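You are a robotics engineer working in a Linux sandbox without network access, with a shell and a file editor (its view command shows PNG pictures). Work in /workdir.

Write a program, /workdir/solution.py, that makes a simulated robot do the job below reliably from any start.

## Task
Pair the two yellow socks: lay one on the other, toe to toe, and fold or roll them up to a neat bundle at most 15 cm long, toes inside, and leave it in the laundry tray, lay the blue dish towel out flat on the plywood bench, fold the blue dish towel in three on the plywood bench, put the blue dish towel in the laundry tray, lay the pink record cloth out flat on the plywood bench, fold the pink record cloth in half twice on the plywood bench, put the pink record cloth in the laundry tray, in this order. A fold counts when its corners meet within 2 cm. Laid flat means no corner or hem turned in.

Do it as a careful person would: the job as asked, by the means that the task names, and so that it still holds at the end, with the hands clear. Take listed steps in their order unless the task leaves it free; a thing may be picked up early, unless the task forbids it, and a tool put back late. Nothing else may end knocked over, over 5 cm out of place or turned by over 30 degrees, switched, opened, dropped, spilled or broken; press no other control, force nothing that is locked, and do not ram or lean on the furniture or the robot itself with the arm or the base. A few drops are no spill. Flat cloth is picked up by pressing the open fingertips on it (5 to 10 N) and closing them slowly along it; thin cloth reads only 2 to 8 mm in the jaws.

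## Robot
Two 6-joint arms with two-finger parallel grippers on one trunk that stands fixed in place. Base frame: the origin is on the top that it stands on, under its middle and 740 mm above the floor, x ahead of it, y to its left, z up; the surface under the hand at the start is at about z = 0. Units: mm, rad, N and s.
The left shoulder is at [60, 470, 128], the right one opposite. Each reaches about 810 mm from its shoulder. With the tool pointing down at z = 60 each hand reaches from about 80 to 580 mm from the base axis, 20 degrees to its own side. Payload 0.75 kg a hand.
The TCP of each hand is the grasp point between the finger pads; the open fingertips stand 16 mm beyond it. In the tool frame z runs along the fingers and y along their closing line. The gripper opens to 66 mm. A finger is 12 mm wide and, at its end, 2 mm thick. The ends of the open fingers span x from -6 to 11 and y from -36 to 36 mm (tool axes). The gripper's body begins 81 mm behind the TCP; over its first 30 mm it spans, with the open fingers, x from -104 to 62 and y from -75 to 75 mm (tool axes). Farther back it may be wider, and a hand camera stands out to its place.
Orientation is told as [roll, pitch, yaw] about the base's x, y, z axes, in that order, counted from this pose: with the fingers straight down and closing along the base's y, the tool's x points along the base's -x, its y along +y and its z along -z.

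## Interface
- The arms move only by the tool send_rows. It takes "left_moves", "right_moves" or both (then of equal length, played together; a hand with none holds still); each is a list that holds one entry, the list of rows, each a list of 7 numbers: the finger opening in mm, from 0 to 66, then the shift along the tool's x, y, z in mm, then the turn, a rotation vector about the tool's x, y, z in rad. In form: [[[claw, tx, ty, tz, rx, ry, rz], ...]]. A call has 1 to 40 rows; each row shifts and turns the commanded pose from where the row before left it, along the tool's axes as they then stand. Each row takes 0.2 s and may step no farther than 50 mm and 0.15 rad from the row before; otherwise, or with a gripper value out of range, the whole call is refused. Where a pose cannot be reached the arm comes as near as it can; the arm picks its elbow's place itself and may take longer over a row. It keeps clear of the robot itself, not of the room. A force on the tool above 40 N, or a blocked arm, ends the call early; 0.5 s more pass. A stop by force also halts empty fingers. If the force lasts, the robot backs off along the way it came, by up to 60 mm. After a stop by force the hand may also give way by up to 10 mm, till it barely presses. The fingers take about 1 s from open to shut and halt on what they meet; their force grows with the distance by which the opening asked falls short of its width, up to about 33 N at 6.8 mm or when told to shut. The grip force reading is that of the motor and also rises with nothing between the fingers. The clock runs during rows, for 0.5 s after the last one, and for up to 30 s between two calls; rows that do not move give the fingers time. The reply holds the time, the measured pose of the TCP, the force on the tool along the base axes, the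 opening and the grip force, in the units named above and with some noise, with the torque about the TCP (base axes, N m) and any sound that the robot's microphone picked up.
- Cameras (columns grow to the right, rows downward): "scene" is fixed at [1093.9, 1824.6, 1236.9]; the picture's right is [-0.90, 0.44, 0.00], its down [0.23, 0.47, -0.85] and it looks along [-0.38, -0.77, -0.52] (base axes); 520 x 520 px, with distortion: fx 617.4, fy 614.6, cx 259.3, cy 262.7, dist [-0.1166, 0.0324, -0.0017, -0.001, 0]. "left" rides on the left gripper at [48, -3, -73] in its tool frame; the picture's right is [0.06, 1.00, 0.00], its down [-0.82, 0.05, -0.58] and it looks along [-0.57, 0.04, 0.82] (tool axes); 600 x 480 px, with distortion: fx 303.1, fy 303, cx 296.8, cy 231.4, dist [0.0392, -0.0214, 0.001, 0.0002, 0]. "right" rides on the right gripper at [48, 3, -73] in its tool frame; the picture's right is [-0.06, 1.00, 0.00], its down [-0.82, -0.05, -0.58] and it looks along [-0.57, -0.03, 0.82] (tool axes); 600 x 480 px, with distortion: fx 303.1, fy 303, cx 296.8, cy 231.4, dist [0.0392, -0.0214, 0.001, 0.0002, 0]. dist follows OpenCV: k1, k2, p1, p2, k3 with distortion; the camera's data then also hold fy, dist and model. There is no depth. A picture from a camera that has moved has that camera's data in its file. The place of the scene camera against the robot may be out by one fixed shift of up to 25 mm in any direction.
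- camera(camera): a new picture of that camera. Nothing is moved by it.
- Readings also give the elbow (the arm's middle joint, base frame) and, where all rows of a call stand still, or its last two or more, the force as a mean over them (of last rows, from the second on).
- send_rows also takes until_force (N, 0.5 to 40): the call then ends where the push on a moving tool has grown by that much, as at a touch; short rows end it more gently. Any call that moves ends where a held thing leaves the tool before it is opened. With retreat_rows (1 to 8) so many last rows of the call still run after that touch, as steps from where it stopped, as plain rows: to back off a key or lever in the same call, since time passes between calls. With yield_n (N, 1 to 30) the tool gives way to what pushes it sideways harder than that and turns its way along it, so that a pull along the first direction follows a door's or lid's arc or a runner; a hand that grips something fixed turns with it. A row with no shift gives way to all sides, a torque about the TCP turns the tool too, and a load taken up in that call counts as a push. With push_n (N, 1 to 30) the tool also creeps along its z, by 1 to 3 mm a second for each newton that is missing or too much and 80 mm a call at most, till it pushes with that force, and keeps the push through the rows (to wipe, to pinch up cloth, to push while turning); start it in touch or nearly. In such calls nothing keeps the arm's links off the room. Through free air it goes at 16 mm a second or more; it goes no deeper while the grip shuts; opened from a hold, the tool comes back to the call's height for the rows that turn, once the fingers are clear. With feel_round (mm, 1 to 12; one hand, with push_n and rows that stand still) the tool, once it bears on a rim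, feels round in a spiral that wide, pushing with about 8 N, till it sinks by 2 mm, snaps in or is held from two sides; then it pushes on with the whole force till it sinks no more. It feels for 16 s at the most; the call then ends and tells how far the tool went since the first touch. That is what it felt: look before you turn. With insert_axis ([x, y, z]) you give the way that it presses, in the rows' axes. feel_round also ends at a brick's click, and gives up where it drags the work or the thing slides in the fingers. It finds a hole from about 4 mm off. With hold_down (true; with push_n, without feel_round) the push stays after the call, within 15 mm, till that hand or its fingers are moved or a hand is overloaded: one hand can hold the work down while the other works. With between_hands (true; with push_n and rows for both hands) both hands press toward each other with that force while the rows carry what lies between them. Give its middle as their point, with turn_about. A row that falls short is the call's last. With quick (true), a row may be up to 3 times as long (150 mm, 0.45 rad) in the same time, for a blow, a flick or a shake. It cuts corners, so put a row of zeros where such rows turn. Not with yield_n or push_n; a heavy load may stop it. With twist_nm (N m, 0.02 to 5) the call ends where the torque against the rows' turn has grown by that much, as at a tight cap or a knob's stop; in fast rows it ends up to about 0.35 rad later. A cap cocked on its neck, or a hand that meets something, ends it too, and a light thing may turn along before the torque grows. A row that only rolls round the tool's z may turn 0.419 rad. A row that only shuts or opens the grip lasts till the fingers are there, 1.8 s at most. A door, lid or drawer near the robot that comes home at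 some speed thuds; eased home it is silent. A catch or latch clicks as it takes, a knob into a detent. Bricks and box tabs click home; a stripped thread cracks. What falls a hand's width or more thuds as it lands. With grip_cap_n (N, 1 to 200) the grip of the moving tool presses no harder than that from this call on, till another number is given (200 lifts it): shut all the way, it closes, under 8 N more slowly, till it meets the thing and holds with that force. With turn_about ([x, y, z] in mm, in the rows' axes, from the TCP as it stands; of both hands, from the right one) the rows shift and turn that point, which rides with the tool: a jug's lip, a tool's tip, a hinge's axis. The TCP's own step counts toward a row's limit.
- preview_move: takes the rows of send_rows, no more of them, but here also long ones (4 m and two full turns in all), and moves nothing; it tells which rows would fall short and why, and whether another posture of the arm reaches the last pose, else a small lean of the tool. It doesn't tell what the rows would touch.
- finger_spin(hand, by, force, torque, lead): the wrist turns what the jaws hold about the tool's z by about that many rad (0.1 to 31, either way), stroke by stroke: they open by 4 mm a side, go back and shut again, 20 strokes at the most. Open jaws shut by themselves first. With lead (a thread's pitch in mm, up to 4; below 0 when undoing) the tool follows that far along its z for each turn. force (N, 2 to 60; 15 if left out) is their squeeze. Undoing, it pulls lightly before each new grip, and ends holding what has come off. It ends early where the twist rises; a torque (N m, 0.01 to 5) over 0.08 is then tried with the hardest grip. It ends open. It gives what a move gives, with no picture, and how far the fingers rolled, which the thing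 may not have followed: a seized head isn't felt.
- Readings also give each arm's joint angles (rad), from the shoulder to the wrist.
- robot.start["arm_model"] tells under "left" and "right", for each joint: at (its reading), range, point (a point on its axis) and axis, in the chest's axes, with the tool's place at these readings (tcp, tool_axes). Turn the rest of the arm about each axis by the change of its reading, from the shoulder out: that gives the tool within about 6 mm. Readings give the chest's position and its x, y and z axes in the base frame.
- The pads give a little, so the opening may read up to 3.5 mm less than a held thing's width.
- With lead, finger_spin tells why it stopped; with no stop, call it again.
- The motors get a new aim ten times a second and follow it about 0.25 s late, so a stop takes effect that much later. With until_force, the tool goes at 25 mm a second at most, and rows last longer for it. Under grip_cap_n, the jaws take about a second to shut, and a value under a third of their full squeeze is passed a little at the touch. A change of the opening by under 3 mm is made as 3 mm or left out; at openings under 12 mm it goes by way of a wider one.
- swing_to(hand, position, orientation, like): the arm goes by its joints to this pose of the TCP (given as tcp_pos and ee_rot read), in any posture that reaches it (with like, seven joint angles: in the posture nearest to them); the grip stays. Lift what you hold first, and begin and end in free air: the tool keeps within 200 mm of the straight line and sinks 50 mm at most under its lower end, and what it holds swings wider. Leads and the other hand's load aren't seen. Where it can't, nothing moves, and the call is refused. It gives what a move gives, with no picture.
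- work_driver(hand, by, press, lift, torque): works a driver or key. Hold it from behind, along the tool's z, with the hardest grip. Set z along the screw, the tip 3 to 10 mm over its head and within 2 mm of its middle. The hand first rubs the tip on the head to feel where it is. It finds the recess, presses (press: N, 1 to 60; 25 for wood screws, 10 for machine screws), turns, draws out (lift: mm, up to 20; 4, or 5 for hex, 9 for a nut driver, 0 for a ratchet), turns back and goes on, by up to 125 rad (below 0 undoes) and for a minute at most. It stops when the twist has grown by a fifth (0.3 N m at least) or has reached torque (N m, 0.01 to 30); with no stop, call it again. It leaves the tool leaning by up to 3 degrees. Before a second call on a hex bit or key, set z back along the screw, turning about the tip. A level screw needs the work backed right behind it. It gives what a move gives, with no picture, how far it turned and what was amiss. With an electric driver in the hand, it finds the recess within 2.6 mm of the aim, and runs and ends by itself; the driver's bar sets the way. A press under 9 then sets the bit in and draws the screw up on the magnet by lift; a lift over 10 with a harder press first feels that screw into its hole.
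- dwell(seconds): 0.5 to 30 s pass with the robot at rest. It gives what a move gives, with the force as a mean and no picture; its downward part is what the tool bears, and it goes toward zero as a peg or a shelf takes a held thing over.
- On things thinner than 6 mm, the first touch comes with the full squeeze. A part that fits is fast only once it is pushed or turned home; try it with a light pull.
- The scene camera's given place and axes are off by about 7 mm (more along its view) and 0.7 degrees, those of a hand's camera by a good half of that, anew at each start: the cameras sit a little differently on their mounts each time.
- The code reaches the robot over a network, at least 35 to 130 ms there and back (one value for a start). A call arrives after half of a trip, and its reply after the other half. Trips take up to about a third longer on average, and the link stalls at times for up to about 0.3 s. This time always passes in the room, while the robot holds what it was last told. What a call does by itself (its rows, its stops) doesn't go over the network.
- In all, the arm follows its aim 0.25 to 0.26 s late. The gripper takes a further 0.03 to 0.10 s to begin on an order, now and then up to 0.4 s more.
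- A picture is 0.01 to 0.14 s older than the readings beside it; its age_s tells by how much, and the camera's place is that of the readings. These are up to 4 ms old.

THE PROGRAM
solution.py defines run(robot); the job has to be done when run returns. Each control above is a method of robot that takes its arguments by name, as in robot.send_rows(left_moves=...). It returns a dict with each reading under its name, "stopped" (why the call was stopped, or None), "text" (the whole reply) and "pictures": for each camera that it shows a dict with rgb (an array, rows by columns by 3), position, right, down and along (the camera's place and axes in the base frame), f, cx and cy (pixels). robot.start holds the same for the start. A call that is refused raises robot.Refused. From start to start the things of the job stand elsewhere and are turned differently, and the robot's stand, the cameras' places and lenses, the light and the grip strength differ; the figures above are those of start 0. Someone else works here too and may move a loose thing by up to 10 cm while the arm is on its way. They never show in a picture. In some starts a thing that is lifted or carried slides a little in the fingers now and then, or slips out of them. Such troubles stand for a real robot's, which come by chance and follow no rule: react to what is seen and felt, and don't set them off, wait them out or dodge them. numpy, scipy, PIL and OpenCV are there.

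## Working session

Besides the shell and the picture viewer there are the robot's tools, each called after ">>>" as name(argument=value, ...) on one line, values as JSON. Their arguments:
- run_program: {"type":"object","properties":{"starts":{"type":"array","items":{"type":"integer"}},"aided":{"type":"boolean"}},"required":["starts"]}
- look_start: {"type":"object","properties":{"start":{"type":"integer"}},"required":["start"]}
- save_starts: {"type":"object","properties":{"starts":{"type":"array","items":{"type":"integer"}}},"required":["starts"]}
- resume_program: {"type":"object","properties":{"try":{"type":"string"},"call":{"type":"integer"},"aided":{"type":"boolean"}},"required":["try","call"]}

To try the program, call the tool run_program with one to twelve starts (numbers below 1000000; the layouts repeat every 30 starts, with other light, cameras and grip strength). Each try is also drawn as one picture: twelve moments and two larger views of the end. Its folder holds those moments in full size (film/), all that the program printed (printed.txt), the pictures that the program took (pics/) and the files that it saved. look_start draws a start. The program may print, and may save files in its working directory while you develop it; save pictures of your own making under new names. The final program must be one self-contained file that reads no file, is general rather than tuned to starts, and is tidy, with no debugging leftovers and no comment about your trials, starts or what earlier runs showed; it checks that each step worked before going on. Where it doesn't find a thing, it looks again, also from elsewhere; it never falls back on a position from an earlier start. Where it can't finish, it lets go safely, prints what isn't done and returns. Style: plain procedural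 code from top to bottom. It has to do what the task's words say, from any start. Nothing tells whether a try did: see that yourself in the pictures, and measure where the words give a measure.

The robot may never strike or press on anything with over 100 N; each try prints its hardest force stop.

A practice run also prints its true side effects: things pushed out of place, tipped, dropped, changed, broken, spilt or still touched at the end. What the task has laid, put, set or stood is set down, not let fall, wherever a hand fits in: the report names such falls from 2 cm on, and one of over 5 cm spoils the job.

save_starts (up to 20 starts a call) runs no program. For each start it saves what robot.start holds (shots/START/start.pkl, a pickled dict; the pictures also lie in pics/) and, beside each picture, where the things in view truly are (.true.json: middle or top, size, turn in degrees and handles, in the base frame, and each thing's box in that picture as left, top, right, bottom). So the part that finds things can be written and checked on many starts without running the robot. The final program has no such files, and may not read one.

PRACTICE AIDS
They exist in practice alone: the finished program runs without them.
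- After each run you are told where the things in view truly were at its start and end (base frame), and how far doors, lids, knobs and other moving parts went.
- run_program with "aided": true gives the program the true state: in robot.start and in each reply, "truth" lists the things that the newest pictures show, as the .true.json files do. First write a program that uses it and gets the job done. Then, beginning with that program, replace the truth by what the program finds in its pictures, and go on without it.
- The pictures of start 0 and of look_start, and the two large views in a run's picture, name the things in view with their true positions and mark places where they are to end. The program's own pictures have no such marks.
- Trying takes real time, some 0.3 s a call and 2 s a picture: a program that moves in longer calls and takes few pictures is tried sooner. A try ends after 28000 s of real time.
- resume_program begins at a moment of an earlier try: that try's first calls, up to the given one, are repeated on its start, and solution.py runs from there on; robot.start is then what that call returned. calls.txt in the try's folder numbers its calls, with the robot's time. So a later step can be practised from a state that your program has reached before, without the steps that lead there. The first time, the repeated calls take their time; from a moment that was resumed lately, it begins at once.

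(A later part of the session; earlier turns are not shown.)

```bash
cd /workdir; ls dev runs; wc -l dev/*.py; cat dev/a_arm.py
```

```text
dev:
a_arm.py
b_cam.py
ba.py
ba1.pkl
ba10.pkl
ba3.pkl
ba5.pkl
ba7.pkl
ba9.pkl
base0.py
base1.py
build.py
c_hand.py
cal2.py
d_see.py
dry.py
mont.py
off.py
ov.py
ov2.py
ref.json
ref1.pkl
ref10.pkl
ref3.pkl
ref5.pkl
ref7.pkl
ref9.pkl
tips.py
views.py
x1.py
x2.py
x3.py
x4.py
x_common.py
z_dev.py

runs:
003_start0
004_start0
005_start0
006_start1
006_start10
006_start3
006_start5
006_start7
006_start9
007_start1
007_start10
007_start3
007_start5
007_start7
007_start9
008_start1
008_start10
008_start3
008_start5
008_start7
008_start9
009_start0
009_start1
009_start10
009_start11
009_start12
009_start13
009_start14
009_start2
009_start3
009_start4
009_start5
009_start9
  233 dev/a_arm.py
  138 dev/b_cam.py
   94 dev/ba.py
   37 dev/base0.py
   98 dev/base1.py
    7 dev/build.py
  157 dev/c_hand.py
   68 dev/cal2.py
  104 dev/d_see.py
   43 dev/dry.py
   11 dev/mont.py
   27 dev/off.py
   26 dev/ov.py
    9 dev/ov2.py
   23 dev/tips.py
   22 dev/views.py
   29 dev/x1.py
   39 dev/x2.py
  104 dev/x3.py
  151 dev/x4.py
   23 dev/x_common.py
   31 dev/z_dev.py
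 1474 total
import numpy as np
import cv2
from scipy import ndimage
from scipy.spatial.transform import Rotation

# ---------------------------------------------------------------- the arms

HANDS = ('left', 'right')
SIDE = {'left': 1.0, 'right': -1.0}
UPPER_ARM, ELBOW_BEND, FOREARM, HAND = 305.94, 0.1974, 300.0, 199.7
DOWN = np.diag([-1.0, 1.0, -1.0])
TIP = np.array([3.0, 0.0, 16.0])
OPEN = 66.0

S = {}


class GiveUp(Exception):
    """A step cannot be finished."""


def vec(*values):
    return np.array(values, float)


def norm(v):
    return float(np.linalg.norm(v))


def unit(v):
    return np.asarray(v, float) / (norm(v) + 1e-9)


def heading(angle):
    return vec(np.cos(angle), np.sin(angle))


def angle_of(v):
    return float(np.arctan2(v[1], v[0]))


def across(v):
    return vec(-v[1], v[0])


def cross(a, b):
    return a[..., 0] * b[..., 1] - a[..., 1] * b[..., 0]


def wrap(angle):
    return (angle + np.pi) % (2 * np.pi) - np.pi


def rot_z(a):
    c, s = np.cos(a), np.sin(a)
    return np.array([[c, -s, 0], [s, c, 0], [0, 0, 1.0]])


def rot_y(a):
    c, s = np.cos(a), np.sin(a)
    return np.array([[c, 0, s], [0, 1.0, 0], [-s, 0, c]])


def rot_vec(v):
    return cv2.Rodrigues(np.asarray(v, float))[0]


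def forward(hand, q):
    """Place and axes of the TCP for six joint angles."""
    turn = rot_z(q[0])
    fore = turn @ rot_y(q[1] + q[2])
    axes = fore @ rot_z(q[3]) @ rot_y(q[4]) @ rot_z(q[5])
    upper = (turn @ rot_y(q[1] + ELBOW_BEND))[:, 2]
    return S['shoulder'][hand] + UPPER_ARM * upper + FOREARM * fore[:, 2] + HAND * axes[:, 2], axes


def inverse(hand, tcp, axes):
    """Joint angles for a TCP pose, or None where the wrist is out of reach."""
    w = tcp - HAND * axes[:, 2] - S['shoulder'][hand]
    d = norm(w)
    if not 100 < d < UPPER_ARM + FOREARM - 2:
        return None
    turn, slope = np.arctan2(w[1], w[0]), np.arctan2(np.hypot(w[0], w[1]), w[2])
    lift = slope - np.arccos((UPPER_ARM ** 2 + d * d - FOREARM ** 2) / (2 * UPPER_ARM * d)) - ELBOW_BEND
    fore = slope + np.arccos((FOREARM ** 2 + d * d - UPPER_ARM ** 2) / (2 * FOREARM * d))
    m = (rot_z(turn) @ rot_y(fore)).T @ axes
    return vec(turn, lift, fore - lift, np.arctan2(m[1, 2], m[0, 2]),
               np.arccos(np.clip(m[2, 2], -1, 1)), np.arctan2(m[2, 1], -m[2, 0]))


def joint_readings(hand):
    q = np.array(S['last'][hand + '_joint angles'], float)[[0, 1, 3, 4, 5, 6]]
    q[[0, 3, 5]] *= -SIDE[hand]
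    return q


def read_pose(hand):
    last = S['last']
    return vec(*last[hand + '_tcp_pos']), Rotation.from_euler('xyz', last[hand + '_ee_rot']).as_matrix() @ DOWN


# A pose is [x, y, z, yaw, lean x, lean y]: where the fingertips are, which way the hand's camera
# faces, and how far (rad) the fingers tilt from straight down toward +x and +y.

def pose(xy, z, yaw, lean=(0, 0)):
    return vec(xy[0], xy[1], z, yaw, lean[0], lean[1])


def raised(p, z):
    return pose(p, z, p[3], p[4:])


def frame_of(p):
    axes = rot_vec([p[5], -p[4], 0]) @ rot_z(p[3]) @ DOWN
    return p[:3] - axes @ TIP, axes


def pose_of(hand, tcp, axes):
    z = axes[:, 2]
    lean = unit(z[:2]) * np.arccos(np.clip(-z[2], -1, 1))
    level = rot_vec([lean[1], -lean[0], 0]).T @ axes
    tip = tcp + axes @ TIP
    out = bearing(hand, tip)
    return pose(tip, tip[2], out + wrap(angle_of(-level[:, 0]) - out), lean)


def bearing(hand, xy):
    """The direction from a hand's shoulder to a place."""
    return angle_of(np.asarray(xy[:2]) - S['shoulder'][hand][:2])


def distance(hand, xy):
    return norm(np.asarray(xy[:2]) - S['shoulder'][hand][:2])


def motor_angles(hand, p):
    """What the motors must read for the fingertips to be truly at a pose; None if they cannot."""
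    q = inverse(hand, *frame_of(p))
    if q is None:
        return None
    q = q - S['error'][hand][:6]
    fits = -1.7 < q[1] < 1.2 and 0.45 < q[2] < 3.0 and abs(q[3]) < 1.6 and 0.15 < q[4] < 2.16 and abs(q[5]) < 3.02
    return q if fits else None


def within_reach(hand, p, way=None, most=1.5):
    """The pose with as little further lean (along `way`, else outward) as brings it in reach, or None."""
    way = heading(bearing(hand, p)) if way is None else way
    for extra in np.arange(0, most, 0.03):
        trial = p + np.r_[0, 0, 0, 0, way * extra]
        if motor_angles(hand, trial) is not None:
            return trial
    return None


def where(hand):
    """The true pose of the fingertips, from the motors and the calibration."""
    return pose_of(hand, *forward(hand, joint_readings(hand) + S['error'][hand][:6]))


def motor_frame(hand, p):
    """What the TCP must read for the fingertips to be at a pose, leaning more if need be."""
    near = within_reach(hand, p)
    if near is None:
        raise GiveUp('the %s hand cannot reach %s' % (hand, np.round(p[:3])))
    return forward(hand, motor_angles(hand, near))


def step_between(a, b):
    return np.r_[a[1].T @ (b[0] - a[0]), cv2.Rodrigues(a[1].T @ b[1])[0].ravel()]


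def split(a, b, parts):
    """The step from one frame to another, as so many rows."""
    turn = step_between(a, b)[3:] / parts
    frames = [(a[0] + (b[0] - a[0]) * k / parts, a[1] @ rot_vec(turn * k)) for k in range(parts + 1)]
    return [step_between(u, v) for u, v in zip(frames, frames[1:])]


def move(*legs, **options):
    """Plays legs one after the other; returns False if the robot stopped on the way.

    A leg is a dict: under a hand's name its next pose, 'grip' the openings by hand,
    'speed' in mm/s and 'rows' the least number of rows.
    """
    hands = [h for h in HANDS if any(h in leg or h in leg.get('grip', {}) for leg in legs)]
    if any(leg.get('speed', 0) > 245 for leg in legs):
        options['quick'] = True
    longest, widest = (148, 0.44) if 'quick' in options else (49, 0.147)
    rows = {h: [] for h in hands}
    aim, sent, grip = dict(S['aim']), dict(S['sent']), dict(S['grip'])
    for leg in legs:
        goal = {h: leg.get(h, aim[h]) for h in hands}
        opening = {h: leg.get('grip', {}).get(h, grip[h]) for h in hands}
        way = max(norm(goal[h][:3] - aim[h][:3]) for h in hands)
        turn = max(norm(goal[h][3:] - aim[h][3:]) for h in hands)
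        count = int(max(leg.get('rows', 1), np.ceil(way / (0.2 * leg.get('speed', 230))), np.ceil(1.1 * turn / widest)))
        for share in np.arange(1, count + 1) / count:
            frame = {h: motor_frame(h, aim[h] + share * (goal[h] - aim[h])) if h in leg else sent[h] for h in hands}
            steps = [step_between(sent[h], frame[h]) for h in hands]
            parts = 1 + int(max(max(norm(s[:3]) / longest, norm(s[3:]) / widest) for s in steps))
            for h in hands:
                width = grip[h] + share * (opening[h] - grip[h])
                rows[h] += [np.round(np.r_[width, s], 6).tolist() for s in split(sent[h], frame[h], parts)]
                sent[h] = frame[h]
        aim.update(goal)
        grip.update(opening)
    for first in range(0, len(rows[hands[0]]), 40):
        S['last'] = S['robot'].send_rows(**{h + '_moves': [rows[h][first:first + 40]] for h in hands}, **options)
        trace_move(hands, sent, len(rows[hands[0]]))  #DEV
        if S['last']['stopped'] or 'out of reach' in S['last']['text']:
            for h in hands:
                take_stock(h)
            return False
    S['aim'], S['sent'], S['grip'] = aim, sent, grip
    return True


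def take_stock(hand):
    """Starts the bookkeeping of commands anew from the readings."""
    S['aim'][hand], S['sent'][hand] = where(hand), read_pose(hand)
    opening = S['last'][hand + '_opening']
    S['grip'][hand] = 0.0 if S['last'][hand + '_gripper_force'] > 10 else float(np.clip(opening, 0, OPEN))


def begin(robot):
    S.clear()
    S.update(robot=robot, last=robot.start, aim={}, sent={}, grip={}, floor={h: 2.0 for h in HANDS}, error={h: np.zeros(12) for h in HANDS})
    chest = vec(*robot.start['chest position'])
    S['shoulder'] = {h: chest + robot.start['arm_model'][h]['point'][1] for h in HANDS}
    for hand in HANDS:
        take_stock(hand)
```

```bash
cd /workdir; cat dev/b_cam.py dev/d_see.py dev/c_hand.py
```

```text
# ---------------------------------------------------------------- the hand cameras

FINGER_CORNERS = np.array([[8.1, -33.5, 16], [8.1, 33.5, 16]])
FINGER_OUTLINES = [[[0, 212], [200, 150], [212, 210], [100, 480], [0, 480]],
                   [[600, 212], [380, 150], [368, 210], [465, 480], [600, 480]]]


def snap(hand):
    """A picture from a hand, with the joint angles and the camera's mount."""
    data = S['robot'].camera(camera=hand)
    trace_snap(hand, data)  #DEV
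    data = data['pictures'][hand]
    tcp, axes = read_pose(hand)
    return dict(hand=hand, rgb=np.array(data['rgb']), q=inverse(hand, tcp, axes),
                lens=np.array([[data['f'], 0, data['cx']], [0, data['fy'], data['cy']], [0, 0, 1]]),
                dist=np.array(data['dist'], float), seat=axes.T @ (vec(*data['position']) - tcp),
                facing=axes.T @ np.array([data['right'], data['down'], data['along']], float).T)


def camera_pose(pic, error=None):
    """True place and axes of a picture's camera. The error: six joint offsets, mount shift, mount turn."""
    error = S['error'][pic['hand']] if error is None else error
    tcp, axes = forward(pic['hand'], pic['q'] + error[:6])
    return tcp + axes @ (pic['seat'] + error[6:9]), axes @ rot_vec(error[9:]) @ pic['facing']


def rays(pic, pixels):
    flat = cv2.undistortPoints(np.asarray(pixels, float).reshape(-1, 1, 2), pic['lens'], pic['dist'])[:, 0]
    flat = np.c_[flat, np.ones(len(flat))]
    return flat / np.linalg.norm(flat, axis=1)[:, None]


def project(pic, points):
    """Pixels of points in the base frame; far outside the picture for points that are not in view."""
    place, axes = camera_pose(pic)
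    local = (np.asarray(points, np.float32) - place.astype(np.float32)) @ axes.astype(np.float32)
    depth = np.maximum(local[..., 2], 1)
    x, y = local[..., 0] / depth, local[..., 1] / depth
    k1, k2, p1, p2, k3 = (float(v) for v in pic['dist'])
    r = np.minimum(x * x + y * y, 2.5)
    gain = 1 + r * (k1 + r * (k2 + r * k3))
    u = (x * gain + 2 * p1 * x * y + p2 * (r + 2 * x * x)) * float(pic['lens'][0, 0]) + float(pic['lens'][0, 2])
    v = (y * gain + 2 * p2 * x * y + p1 * (r + 2 * y * y)) * float(pic['lens'][1, 1]) + float(pic['lens'][1, 2])
    return np.where(r < 2.5, u, -99).astype(np.float32), np.where(r < 2.5, v, -99).astype(np.float32)


def find_fingers(pics):
    """The corners of the open fingertips, and the pixels that the fingers leave free."""
    grey = np.sort([cv2.GaussianBlur(cv2.cvtColor(p['rgb'], cv2.COLOR_RGB2GRAY), (0, 0), 0.7) for p in pics], 0)[-2]
    free = np.full(grey.shape, 255, np.uint8)
    corners = []
    for sign, left, outline in ((1, 140, FINGER_OUTLINES[0]), (-1, 350, FINGER_OUTLINES[1])):
        window = grey[140:240, left:left + 100]
        y, x = np.nonzero(window < cv2.threshold(window, 0, 255, cv2.THRESH_OTSU)[0])
        best = np.argsort(sign * x - 1.5 * y)[-3:]
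        corners.append([x[best].mean() + left, y[best].mean() + 140])
        cv2.fillPoly(free, [np.array(outline)], 0)
    return np.array(corners), free


def matched_rays(pics):
    """Pairs of rays to the same feature, for every two pictures."""
    sift = cv2.SIFT_create(1000, contrastThreshold=0.02)
    found = []
    for pic in pics:
        grey = (255 * (cv2.cvtColor(pic['rgb'], cv2.COLOR_RGB2GRAY) / 255) ** 0.6).astype(np.uint8)
        keys, marks = sift.detectAndCompute(cv2.GaussianBlur(grey, (0, 0), 0.6), S['free'][pic['hand']])
        found.append((rays(pic, [k.pt for k in keys]), np.sqrt(marks / marks.sum(1)[:, None])) if len(keys) > 9 else None)
    pairs = []
    for i, a in enumerate(found):
        for j, b in enumerate(found[:i]):
            if a is None or b is None:
                continue
            likeness = a[1] @ b[1].T
            best = likeness.argmax(1)
            top = 1 - np.partition(likeness, -2, axis=1)[:, -2:]
            good = np.nonzero((top[:, 1] < 0.6 * top[:, 0]) & (likeness.argmax(0)[best] == np.arange(len(best))))[0]
            if len(good) >= 5:
                good = good[::1 + len(good) // 50]
                pairs.append((i, j, a[0][good], b[0][best[good]]))
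    return pairs


def calibrate(pics):
    """Finds the joint offsets and camera mounts under which the pictures agree with each other."""
    corners = {}
    S['free'] = {}
    for hand in HANDS:
        corners[hand], S['free'][hand] = find_fingers([p for p in pics if p['hand'] == hand])
    pairs = matched_rays(pics)
    spread = np.r_[np.tile([0.01, 0.005, 0.005, 0.035, 0.03, 0.045] + [4] * 3 + [0.005] * 3, 2), [0.004] * 6 * len(pics)]
    x = np.zeros(len(spread))
    for sweep in range(12):
        scale = max(0.7, 12 * 0.65 ** sweep)
        normal, slope = np.diag(1 / spread ** 2), x / spread ** 2
        cameras, chains = [], []
        for i, pic in enumerate(pics):
            first, own = 12 * HANDS.index(pic['hand']), slice(24 + 6 * i, 30 + 6 * i)
            error = x[first:first + 12] + np.r_[x[own], np.zeros(6)]
            place, axes = camera_pose(pic, error)
            chain = np.zeros((6, len(x)))
            for k, nudge in enumerate(np.eye(12) * 1e-5):
                moved, turned = camera_pose(pic, error + nudge)
                chain[:, first + k] = np.r_[moved - place, (turned @ axes.T)[[2, 0, 1], [1, 2, 0]]] / 1e-5
            chain[:, own] = chain[:, first:first + 6]
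            cameras.append((place, axes))
            chains.append(chain)
        for i, j, a, b in pairs:
            a, b, base = a @ cameras[i][1].T, b @ cameras[j][1].T, cameras[j][0] - cameras[i][0]
            way = unit(base)
            na, nb = np.cross(way, a), np.cross(b, way)
            size = np.sqrt((na * na + nb * nb).sum(1) + 1e-9)[:, None] / pics[i]['lens'][0, 0]
            skew = np.cross(a, b) / size
            miss = skew @ way
            shift = (skew - miss[:, None] * way) / norm(base)
            part = np.c_[-shift, np.cross(a, nb) / size, shift, np.cross(b, na) / size]
            weight = 1 / (scale * (1 + (miss / scale) ** 2)) ** 2
            chain = np.vstack([chains[i], chains[j]])
            normal += chain.T @ (part.T @ (part * weight[:, None])) @ chain
            slope += chain.T @ (part.T @ (weight * miss))
        for n, hand in enumerate(HANDS):
            pic, mount = next(p for p in pics if p['hand'] == hand), slice(12 * n + 6, 12 * n + 12)
            miss = finger_miss(pic, corners[hand], x[mount])
            part = np.array([finger_miss(pic, corners[hand], x[mount] + d) - miss for d in np.eye(6) * 1e-5]).T / 1e-5
            normal[mount, mount] += part.T @ part
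            slope[mount] += part.T @ miss
        x -= np.linalg.solve(normal, slope)
    for n, hand in enumerate(HANDS):
        S['error'][hand] = x[12 * n:12 * n + 12]
        S['aim'][hand] = where(hand)


def finger_miss(pic, corners, mount):
    seen = rays(pic, corners)
    due = (FINGER_CORNERS - pic['seat'] - mount[:3]) @ rot_vec(mount[3:]) @ pic['facing']
    return (due[:, :2] / due[:, 2:] - seen[:, :2] / seen[:, 2:]).ravel() * 200


# ---------------------------------------------------------------- seeing things on the bench

CELL = 2.0
ORIGIN = vec(-40, -600)
GRID = np.stack(np.meshgrid(np.arange(410) * CELL + ORIGIN[0], np.arange(650) * CELL + ORIGIN[1], indexing='ij'), -1)


def cell_of(xy):
    index = np.round((np.asarray(xy)[..., :2] - ORIGIN) / CELL).astype(int)
    return np.clip(index[..., 0], 0, GRID.shape[0] - 1), np.clip(index[..., 1], 0, GRID.shape[1] - 1)


def warped(pic, height):
    """A picture as seen from above on a level plane, and how well each cell is seen."""
    u, v = project(pic, np.dstack([GRID, np.full(GRID.shape[:2], height)]))
    rgb = cv2.remap(cv2.GaussianBlur(pic['rgb'].astype(np.float32), (0, 0), 0.7), u, v, cv2.INTER_LINEAR) + 2
    room = cv2.distanceTransform(np.pad(S['free'][pic['hand']][1:-1, 1:-1], 1), cv2.DIST_L2, 3)
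    place = camera_pose(pic)[0]
    far = ((GRID - place[:2]) ** 2).sum(-1) + (place[2] - height) ** 2
    return rgb, np.minimum(cv2.remap(room, u, v, cv2.INTER_LINEAR) / 25, 1) ** 2 * (300 * place[2] / far) ** 4


def learn_wood(pics):
    """The tint of the bench in each camera; all colours are judged against it."""
    S['wood'] = {}
    middle = (np.abs(GRID - [350, -50]) < [200, 280]).all(-1)
    for hand in HANDS:
        views = [warped(p, 0) for p in pics if p['hand'] == hand]
        rgb = np.concatenate([view[middle & (weight > 0)] for view, weight in views])
        S['wood'][hand] = np.median(np.log(rgb[:, ::2] / rgb[:, 1:2]), 0)


def likeness(rgb, hand, colour):
    """Above zero where the colour is seen."""
    red, blue = np.moveaxis(np.log(rgb[..., ::2] / rgb[..., 1:2]) - S['wood'][hand], -1, 0)
    score = {'yellow': np.minimum(-blue - 0.23, 0.45 - np.abs(red - 0.1)),
             'blue': np.minimum(-red - 0.33, blue - 0.2),
             'pink': np.minimum(red + 0.6 * blue - 0.28, np.minimum(red, blue - 0.05)),
             'white': np.minimum(0.14 - np.abs(blue - 0.28), 0.14 - np.abs(red + 0.16))}[colour]
    return np.clip(score, -0.15, 0.15)


def top_view(pics, colour, height=2.0):
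    """Where on the bench the pictures show a colour, and where they show anything."""
    total, sure = np.zeros(GRID.shape[:2]), np.zeros(GRID.shape[:2])
    for pic in pics:
        rgb, weight = warped(pic, height)
        score = likeness(rgb, pic['hand'], colour)
        bright = rgb.max(-1)
        weight = weight * ((bright > 62) | ((bright > 28) & (score > 0.1) & (colour != 'white')))
        total += weight * score
        sure += weight
    known = sure > 1e-5
    score = cv2.GaussianBlur(np.where(known, total / (sure + 1e-12), -0.05), (0, 0), 0.8)
    return ndimage.binary_fill_holes(ndimage.binary_opening(score > 0, iterations=1)), known


def shape_of(mask, known):
    """The outline of a patch, counterclockwise with a point every 2 mm, and which of it is truly seen."""
    line = max(cv2.findContours(mask.astype(np.uint8), cv2.RETR_EXTERNAL, cv2.CHAIN_APPROX_NONE)[0], key=len)[:, 0, ::-1]
    line = ndimage.gaussian_filter1d(line * CELL + ORIGIN, 1.0, axis=0, mode='wrap')
    if cross(line, np.roll(line, -1, 0)).sum() < 0:
        line = line[::-1]
    closed = np.vstack([line, line[:1]])
    run = np.r_[0, np.cumsum(np.linalg.norm(np.diff(closed, axis=0), axis=1))]
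    line = np.stack([np.interp(np.arange(0, run[-1], 2.0), run, closed[:, k]) for k in (0, 1)], 1)
    hidden = ndimage.binary_dilation(ndimage.binary_opening(~known & ~mask, iterations=2), iterations=4)
    return dict(mask=mask, known=known, line=line, seen=~hidden[cell_of(line)],
                area=mask.sum() * CELL ** 2, centre=GRID[mask].mean(0))


def patches(pics, colour, height=2.0, least=1500):
    """The patches of a colour on the bench, the largest first."""
    mask, known = top_view(pics, colour, height)
    labels, count = ndimage.label(mask)
    sizes = np.bincount(labels.ravel(), minlength=count + 1)[1:] * CELL ** 2
    return [shape_of(labels == k + 1, known) for k in np.argsort(-sizes) if sizes[k] >= least]


def line_through(points):
    """The middle and direction (first point toward last) of a line fit, and the largest miss."""
    middle = points.mean(0)
    way = np.linalg.svd(points - middle, full_matrices=False)[2][0]
    way = way * np.sign(way @ (points[-1] - points[0]))
    return middle, way, float(np.abs(cross(points - middle, way)).max())


def corners_of(shape):
    """The points where an outline turns sharply; the lower its flaw, the more one is like a cloth's corner."""
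    line, count = shape['line'], len(shape['line'])
    before, after = line - np.roll(line, 12, 0), np.roll(line, -12, 0) - line
    turn = np.arctan2(cross(before, after), (before * after).sum(1))
    found = []
    for i in np.nonzero((turn > 0.7) & (turn == ndimage.maximum_filter1d(turn, 25, mode='wrap')))[0]:
        if not shape['seen'][(i + np.arange(-6, 7)) % count].all():
            continue
        (a, back, rough_a), (b, ahead, rough_b) = (line_through(line[(i + s * np.arange(4, 21)) % count]) for s in (-1, 1))
        angle = np.arctan2(cross(ahead, back), ahead @ back) % (2 * np.pi)
        meet = a + back * cross(b - a, ahead) / cross(back, ahead) if 0.3 < angle < 2.8 else line[i]
        blunt = np.linalg.norm(line - meet, axis=1).min()
        found.append(dict(at=meet if blunt < 7 else line[i], index=i, hems=(ahead, back), inward=unit(ahead + back), angle=angle,
                          flaw=abs(angle - np.pi / 2) / 0.25 + max(blunt - 3, 0) / 3 + (rough_a + rough_b) / 4))
    return found

# ---------------------------------------------------------------- going places and looking

SURVEY = [(0.15, -0.15, 1.45, 0, 1.85, 0.15), (0.2, -0.5, 2.0, 0, 1.2, -0.3), (0.7, 0.1, 1.5, 0, 1.55, 0.6),
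          (0.5, 0.1, 0.9, 0, 2.1, -0.8), (0.85, 0.15, 0.65, 0, 2.05, 0), (0.6, 0.35, 0.9, 0, 1.9, 0.9),
          (0.6, 0.12, 0.92, 0.7, 1.87, 0.98)]
FAST = 480


def other(hand):
    return HANDS[1 - HANDS.index(hand)]


def posture(hand, q):
    """The pose for joint angles of the right arm, mirrored for the left."""
    return pose_of(hand, *forward(hand, np.array(q) * ([-1, 1, 1, -1, 1, -1] if hand == 'left' else 1)))


def survey():
    """Looks over the whole bench from several poses and calibrates on these pictures."""
    pics = []
    for q in SURVEY:
        move({**{h: posture(h, q) for h in HANDS}, 'speed': FAST}, {'rows': 1})
        pics += [snap(h) for h in HANDS]
    calibrate(pics)
    learn_wood(pics)
    keep('survey', pics)  #DEV
    return pics


def stance(hand, xy, yaw, z=0.0, lean=0.0):
    """A pose in reach with the closing line level and as nearly square to `yaw` as can be."""
    out = bearing(hand, xy)
    off = wrap(2 * (yaw - out)) / 2
    for share in np.linspace(1, 0, 11):
        way = heading(out + share * off)
        found = within_reach(hand, pose(xy, z, out + share * off, lean * way), way, 0.75 + 0.25 * (1 - share) - lean)
        if found is not None:
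            return found
    raise GiveUp('the %s hand cannot reach %s' % (hand, np.round(xy)))


def rest(hand):
    return pose((270, SIDE[hand] * 440), 260, -SIDE[hand] * 0.3)


def travel(goals):
    """Takes empty hands up and over to their poses, and the other hand out of the way if it is idle."""
    goals = dict(goals)
    for hand in HANDS:
        if hand not in goals and S['grip'][hand] > 0 and norm(S['aim'][hand][:2] - goals[other(hand)][:2]) < 420:
            goals[hand] = rest(hand)
    up = {h: raised(S['aim'][h], 110) for h in goals if S['aim'][h][2] < 100}
    legs = [{**up, 'speed': 350}] if up else []
    if not move(*legs, {**goals, 'grip': {h: OPEN for h in goals}, 'speed': FAST}, {'rows': 1}):
        raise GiveUp('a hand was stopped on its way')


def look(goals):
    travel(goals)
    pics = [snap(h) for h in goals]
    keep('look', pics)  #DEV
    return pics


def overview(hands=HANDS, middle=(370, 0)):
    return look({h: pose((middle[0], middle[1] + SIDE[h] * 205), 350, -SIDE[h] * np.pi / 2, (0.1, -SIDE[h] * 0.33)) for h in hands})


# ---------------------------------------------------------------- pinching and letting go

def holds(hand):
    return S['grip'][hand] == 0 and S['last'][hand + '_opening'] > 0.4


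def carry(*legs):
    """Moves with cloth in the hands; returns False as soon as a hand has lost it."""
    held = [h for h in HANDS if holds(h)]
    for leg_count in range(len(legs) + 2):
        if move(*legs):
            break
        if not all(holds(h) for h in held):
            return False
        gaps = [sum(norm(leg[h][:3] - S['aim'][h][:3]) for h in HANDS if h in leg) or np.inf for leg in legs]
        legs = legs[int(np.argmin(gaps)):]
    return all(holds(h) for h in held)


def press(targets, above):
    """Sets the fingertips down on their places with a light force."""
    move({**{h: raised(p, above + S['floor'][h]) for h, p in targets.items()}, 'speed': 300})
    aims = {h: p - np.r_[(where(h) - p)[:2] + 3 * heading(bearing(h, p)), 0, 0, 0, 0] for h, p in targets.items()}
    depth = {h: S['floor'][h] - 6 for h in targets}
    for attempt in range(6):
        move({**{h: raised(aims[h], depth[h]) for h in targets}, 'speed': 100}, {'rows': 1})
        light = [h for h in targets if S['last'][h + '_contact_force'][2] < TUNE['force']]
        if not light:
            break
        for h in light:
            depth[h] -= 4
    for h in targets:
        S['floor'][h] = float(np.clip(where(h)[2], -10, 8))


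def pinch(targets, opening, top=0):
    """Pinches cloth up at the poses; returns whether every hand has it."""
    move({**{h: raised(p, top + 60) for h, p in targets.items()}, 'grip': {h: opening for h in targets}, 'speed': FAST})
    press(targets, top + 16)
    info = {h: f"err={(where(h) - targets[h])[:2].round(0)} z={where(h)[2]:.0f} F={S['last'][h + '_contact_force'][2]}" for h in targets}  #DEV
    t = S['last']['time_s']  #DEV
    for attempt in range(3):
        if move({'grip': {h: 0 for h in targets}}, **TUNE['close']):
            break
    for h in targets: info[h] += f" {state(h)} dt={S['last']['time_s'] - t:.1f}"  #DEV
    weak = [h for h in targets if S['last'][h + '_gripper_force'] < 12]
    if weak:
        tighten(weak)
        for h in weak: info[h] += f" T{TUNE['tight']} {state(h)}"  #DEV
    lifted = {h: raised(p, S['floor'][h] + 45) for h, p in targets.items()}
    for attempt in range(2):
        if move({**lifted, 'grip': {h: 0 for h in targets}, 'speed': 100}):
            break
    log('RES pinch', opening, {h: info[h] + ' -> ' + state(h) for h in targets})  #DEV
    return all(holds(h) for h in targets)


def let_go(hands, wipe=None, opening=26):
    """Opens the fingers and draws them off, first along the bench by `wipe` to lay the held end down."""
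    legs = [{'grip': {h: opening for h in hands}}]
    ends = {h: S['aim'][h] + np.r_[wipe[h] if wipe else (0, 0), 0, 0, 0, 0] for h in hands}
    if wipe:
        legs.append({**ends, 'speed': 120})
    legs.append({**{h: raised(ends[h], ends[h][2] + 70) for h in hands}, 'speed': 200})
    for attempt in range(3):
        if move(*legs):
            break


def set_down(goals, gap=7):
    """Brings held cloth the last bit down to its place, making up for the sag of the arms."""
    goals = {h: raised(p, S['floor'][h] + gap) for h, p in goals.items()}
    miss = {h: np.r_[(where(h) - S['aim'][h])[:3], 0, 0, 0] for h in goals}
    return carry({**{h: goals[h] - miss[h] for h in goals}, 'speed': 100})


def tauten(most):
    """Draws the hands apart till the cloth between them is taut; returns their distance."""
    way = np.r_[unit(S['aim']['left'][:2] - S['aim']['right'][:2]), 0, 0, 0, 0]
    least_lag = np.inf
    while True:
        asked, gap = ((a - b) @ way for a, b in ((S['aim']['left'], S['aim']['right']), (where('left'), where('right'))))
        log('    taut', round(asked), round(gap), [S['last'][h + '_contact_force'][1] for h in HANDS])  #DEV
        least_lag = min(least_lag, asked - gap)
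        if asked - gap > max(least_lag, 0) + 9 or asked > most:
            return gap
        if not carry({h: S['aim'][h] + SIDE[h] * 7 * way for h in HANDS}):
            return None
```

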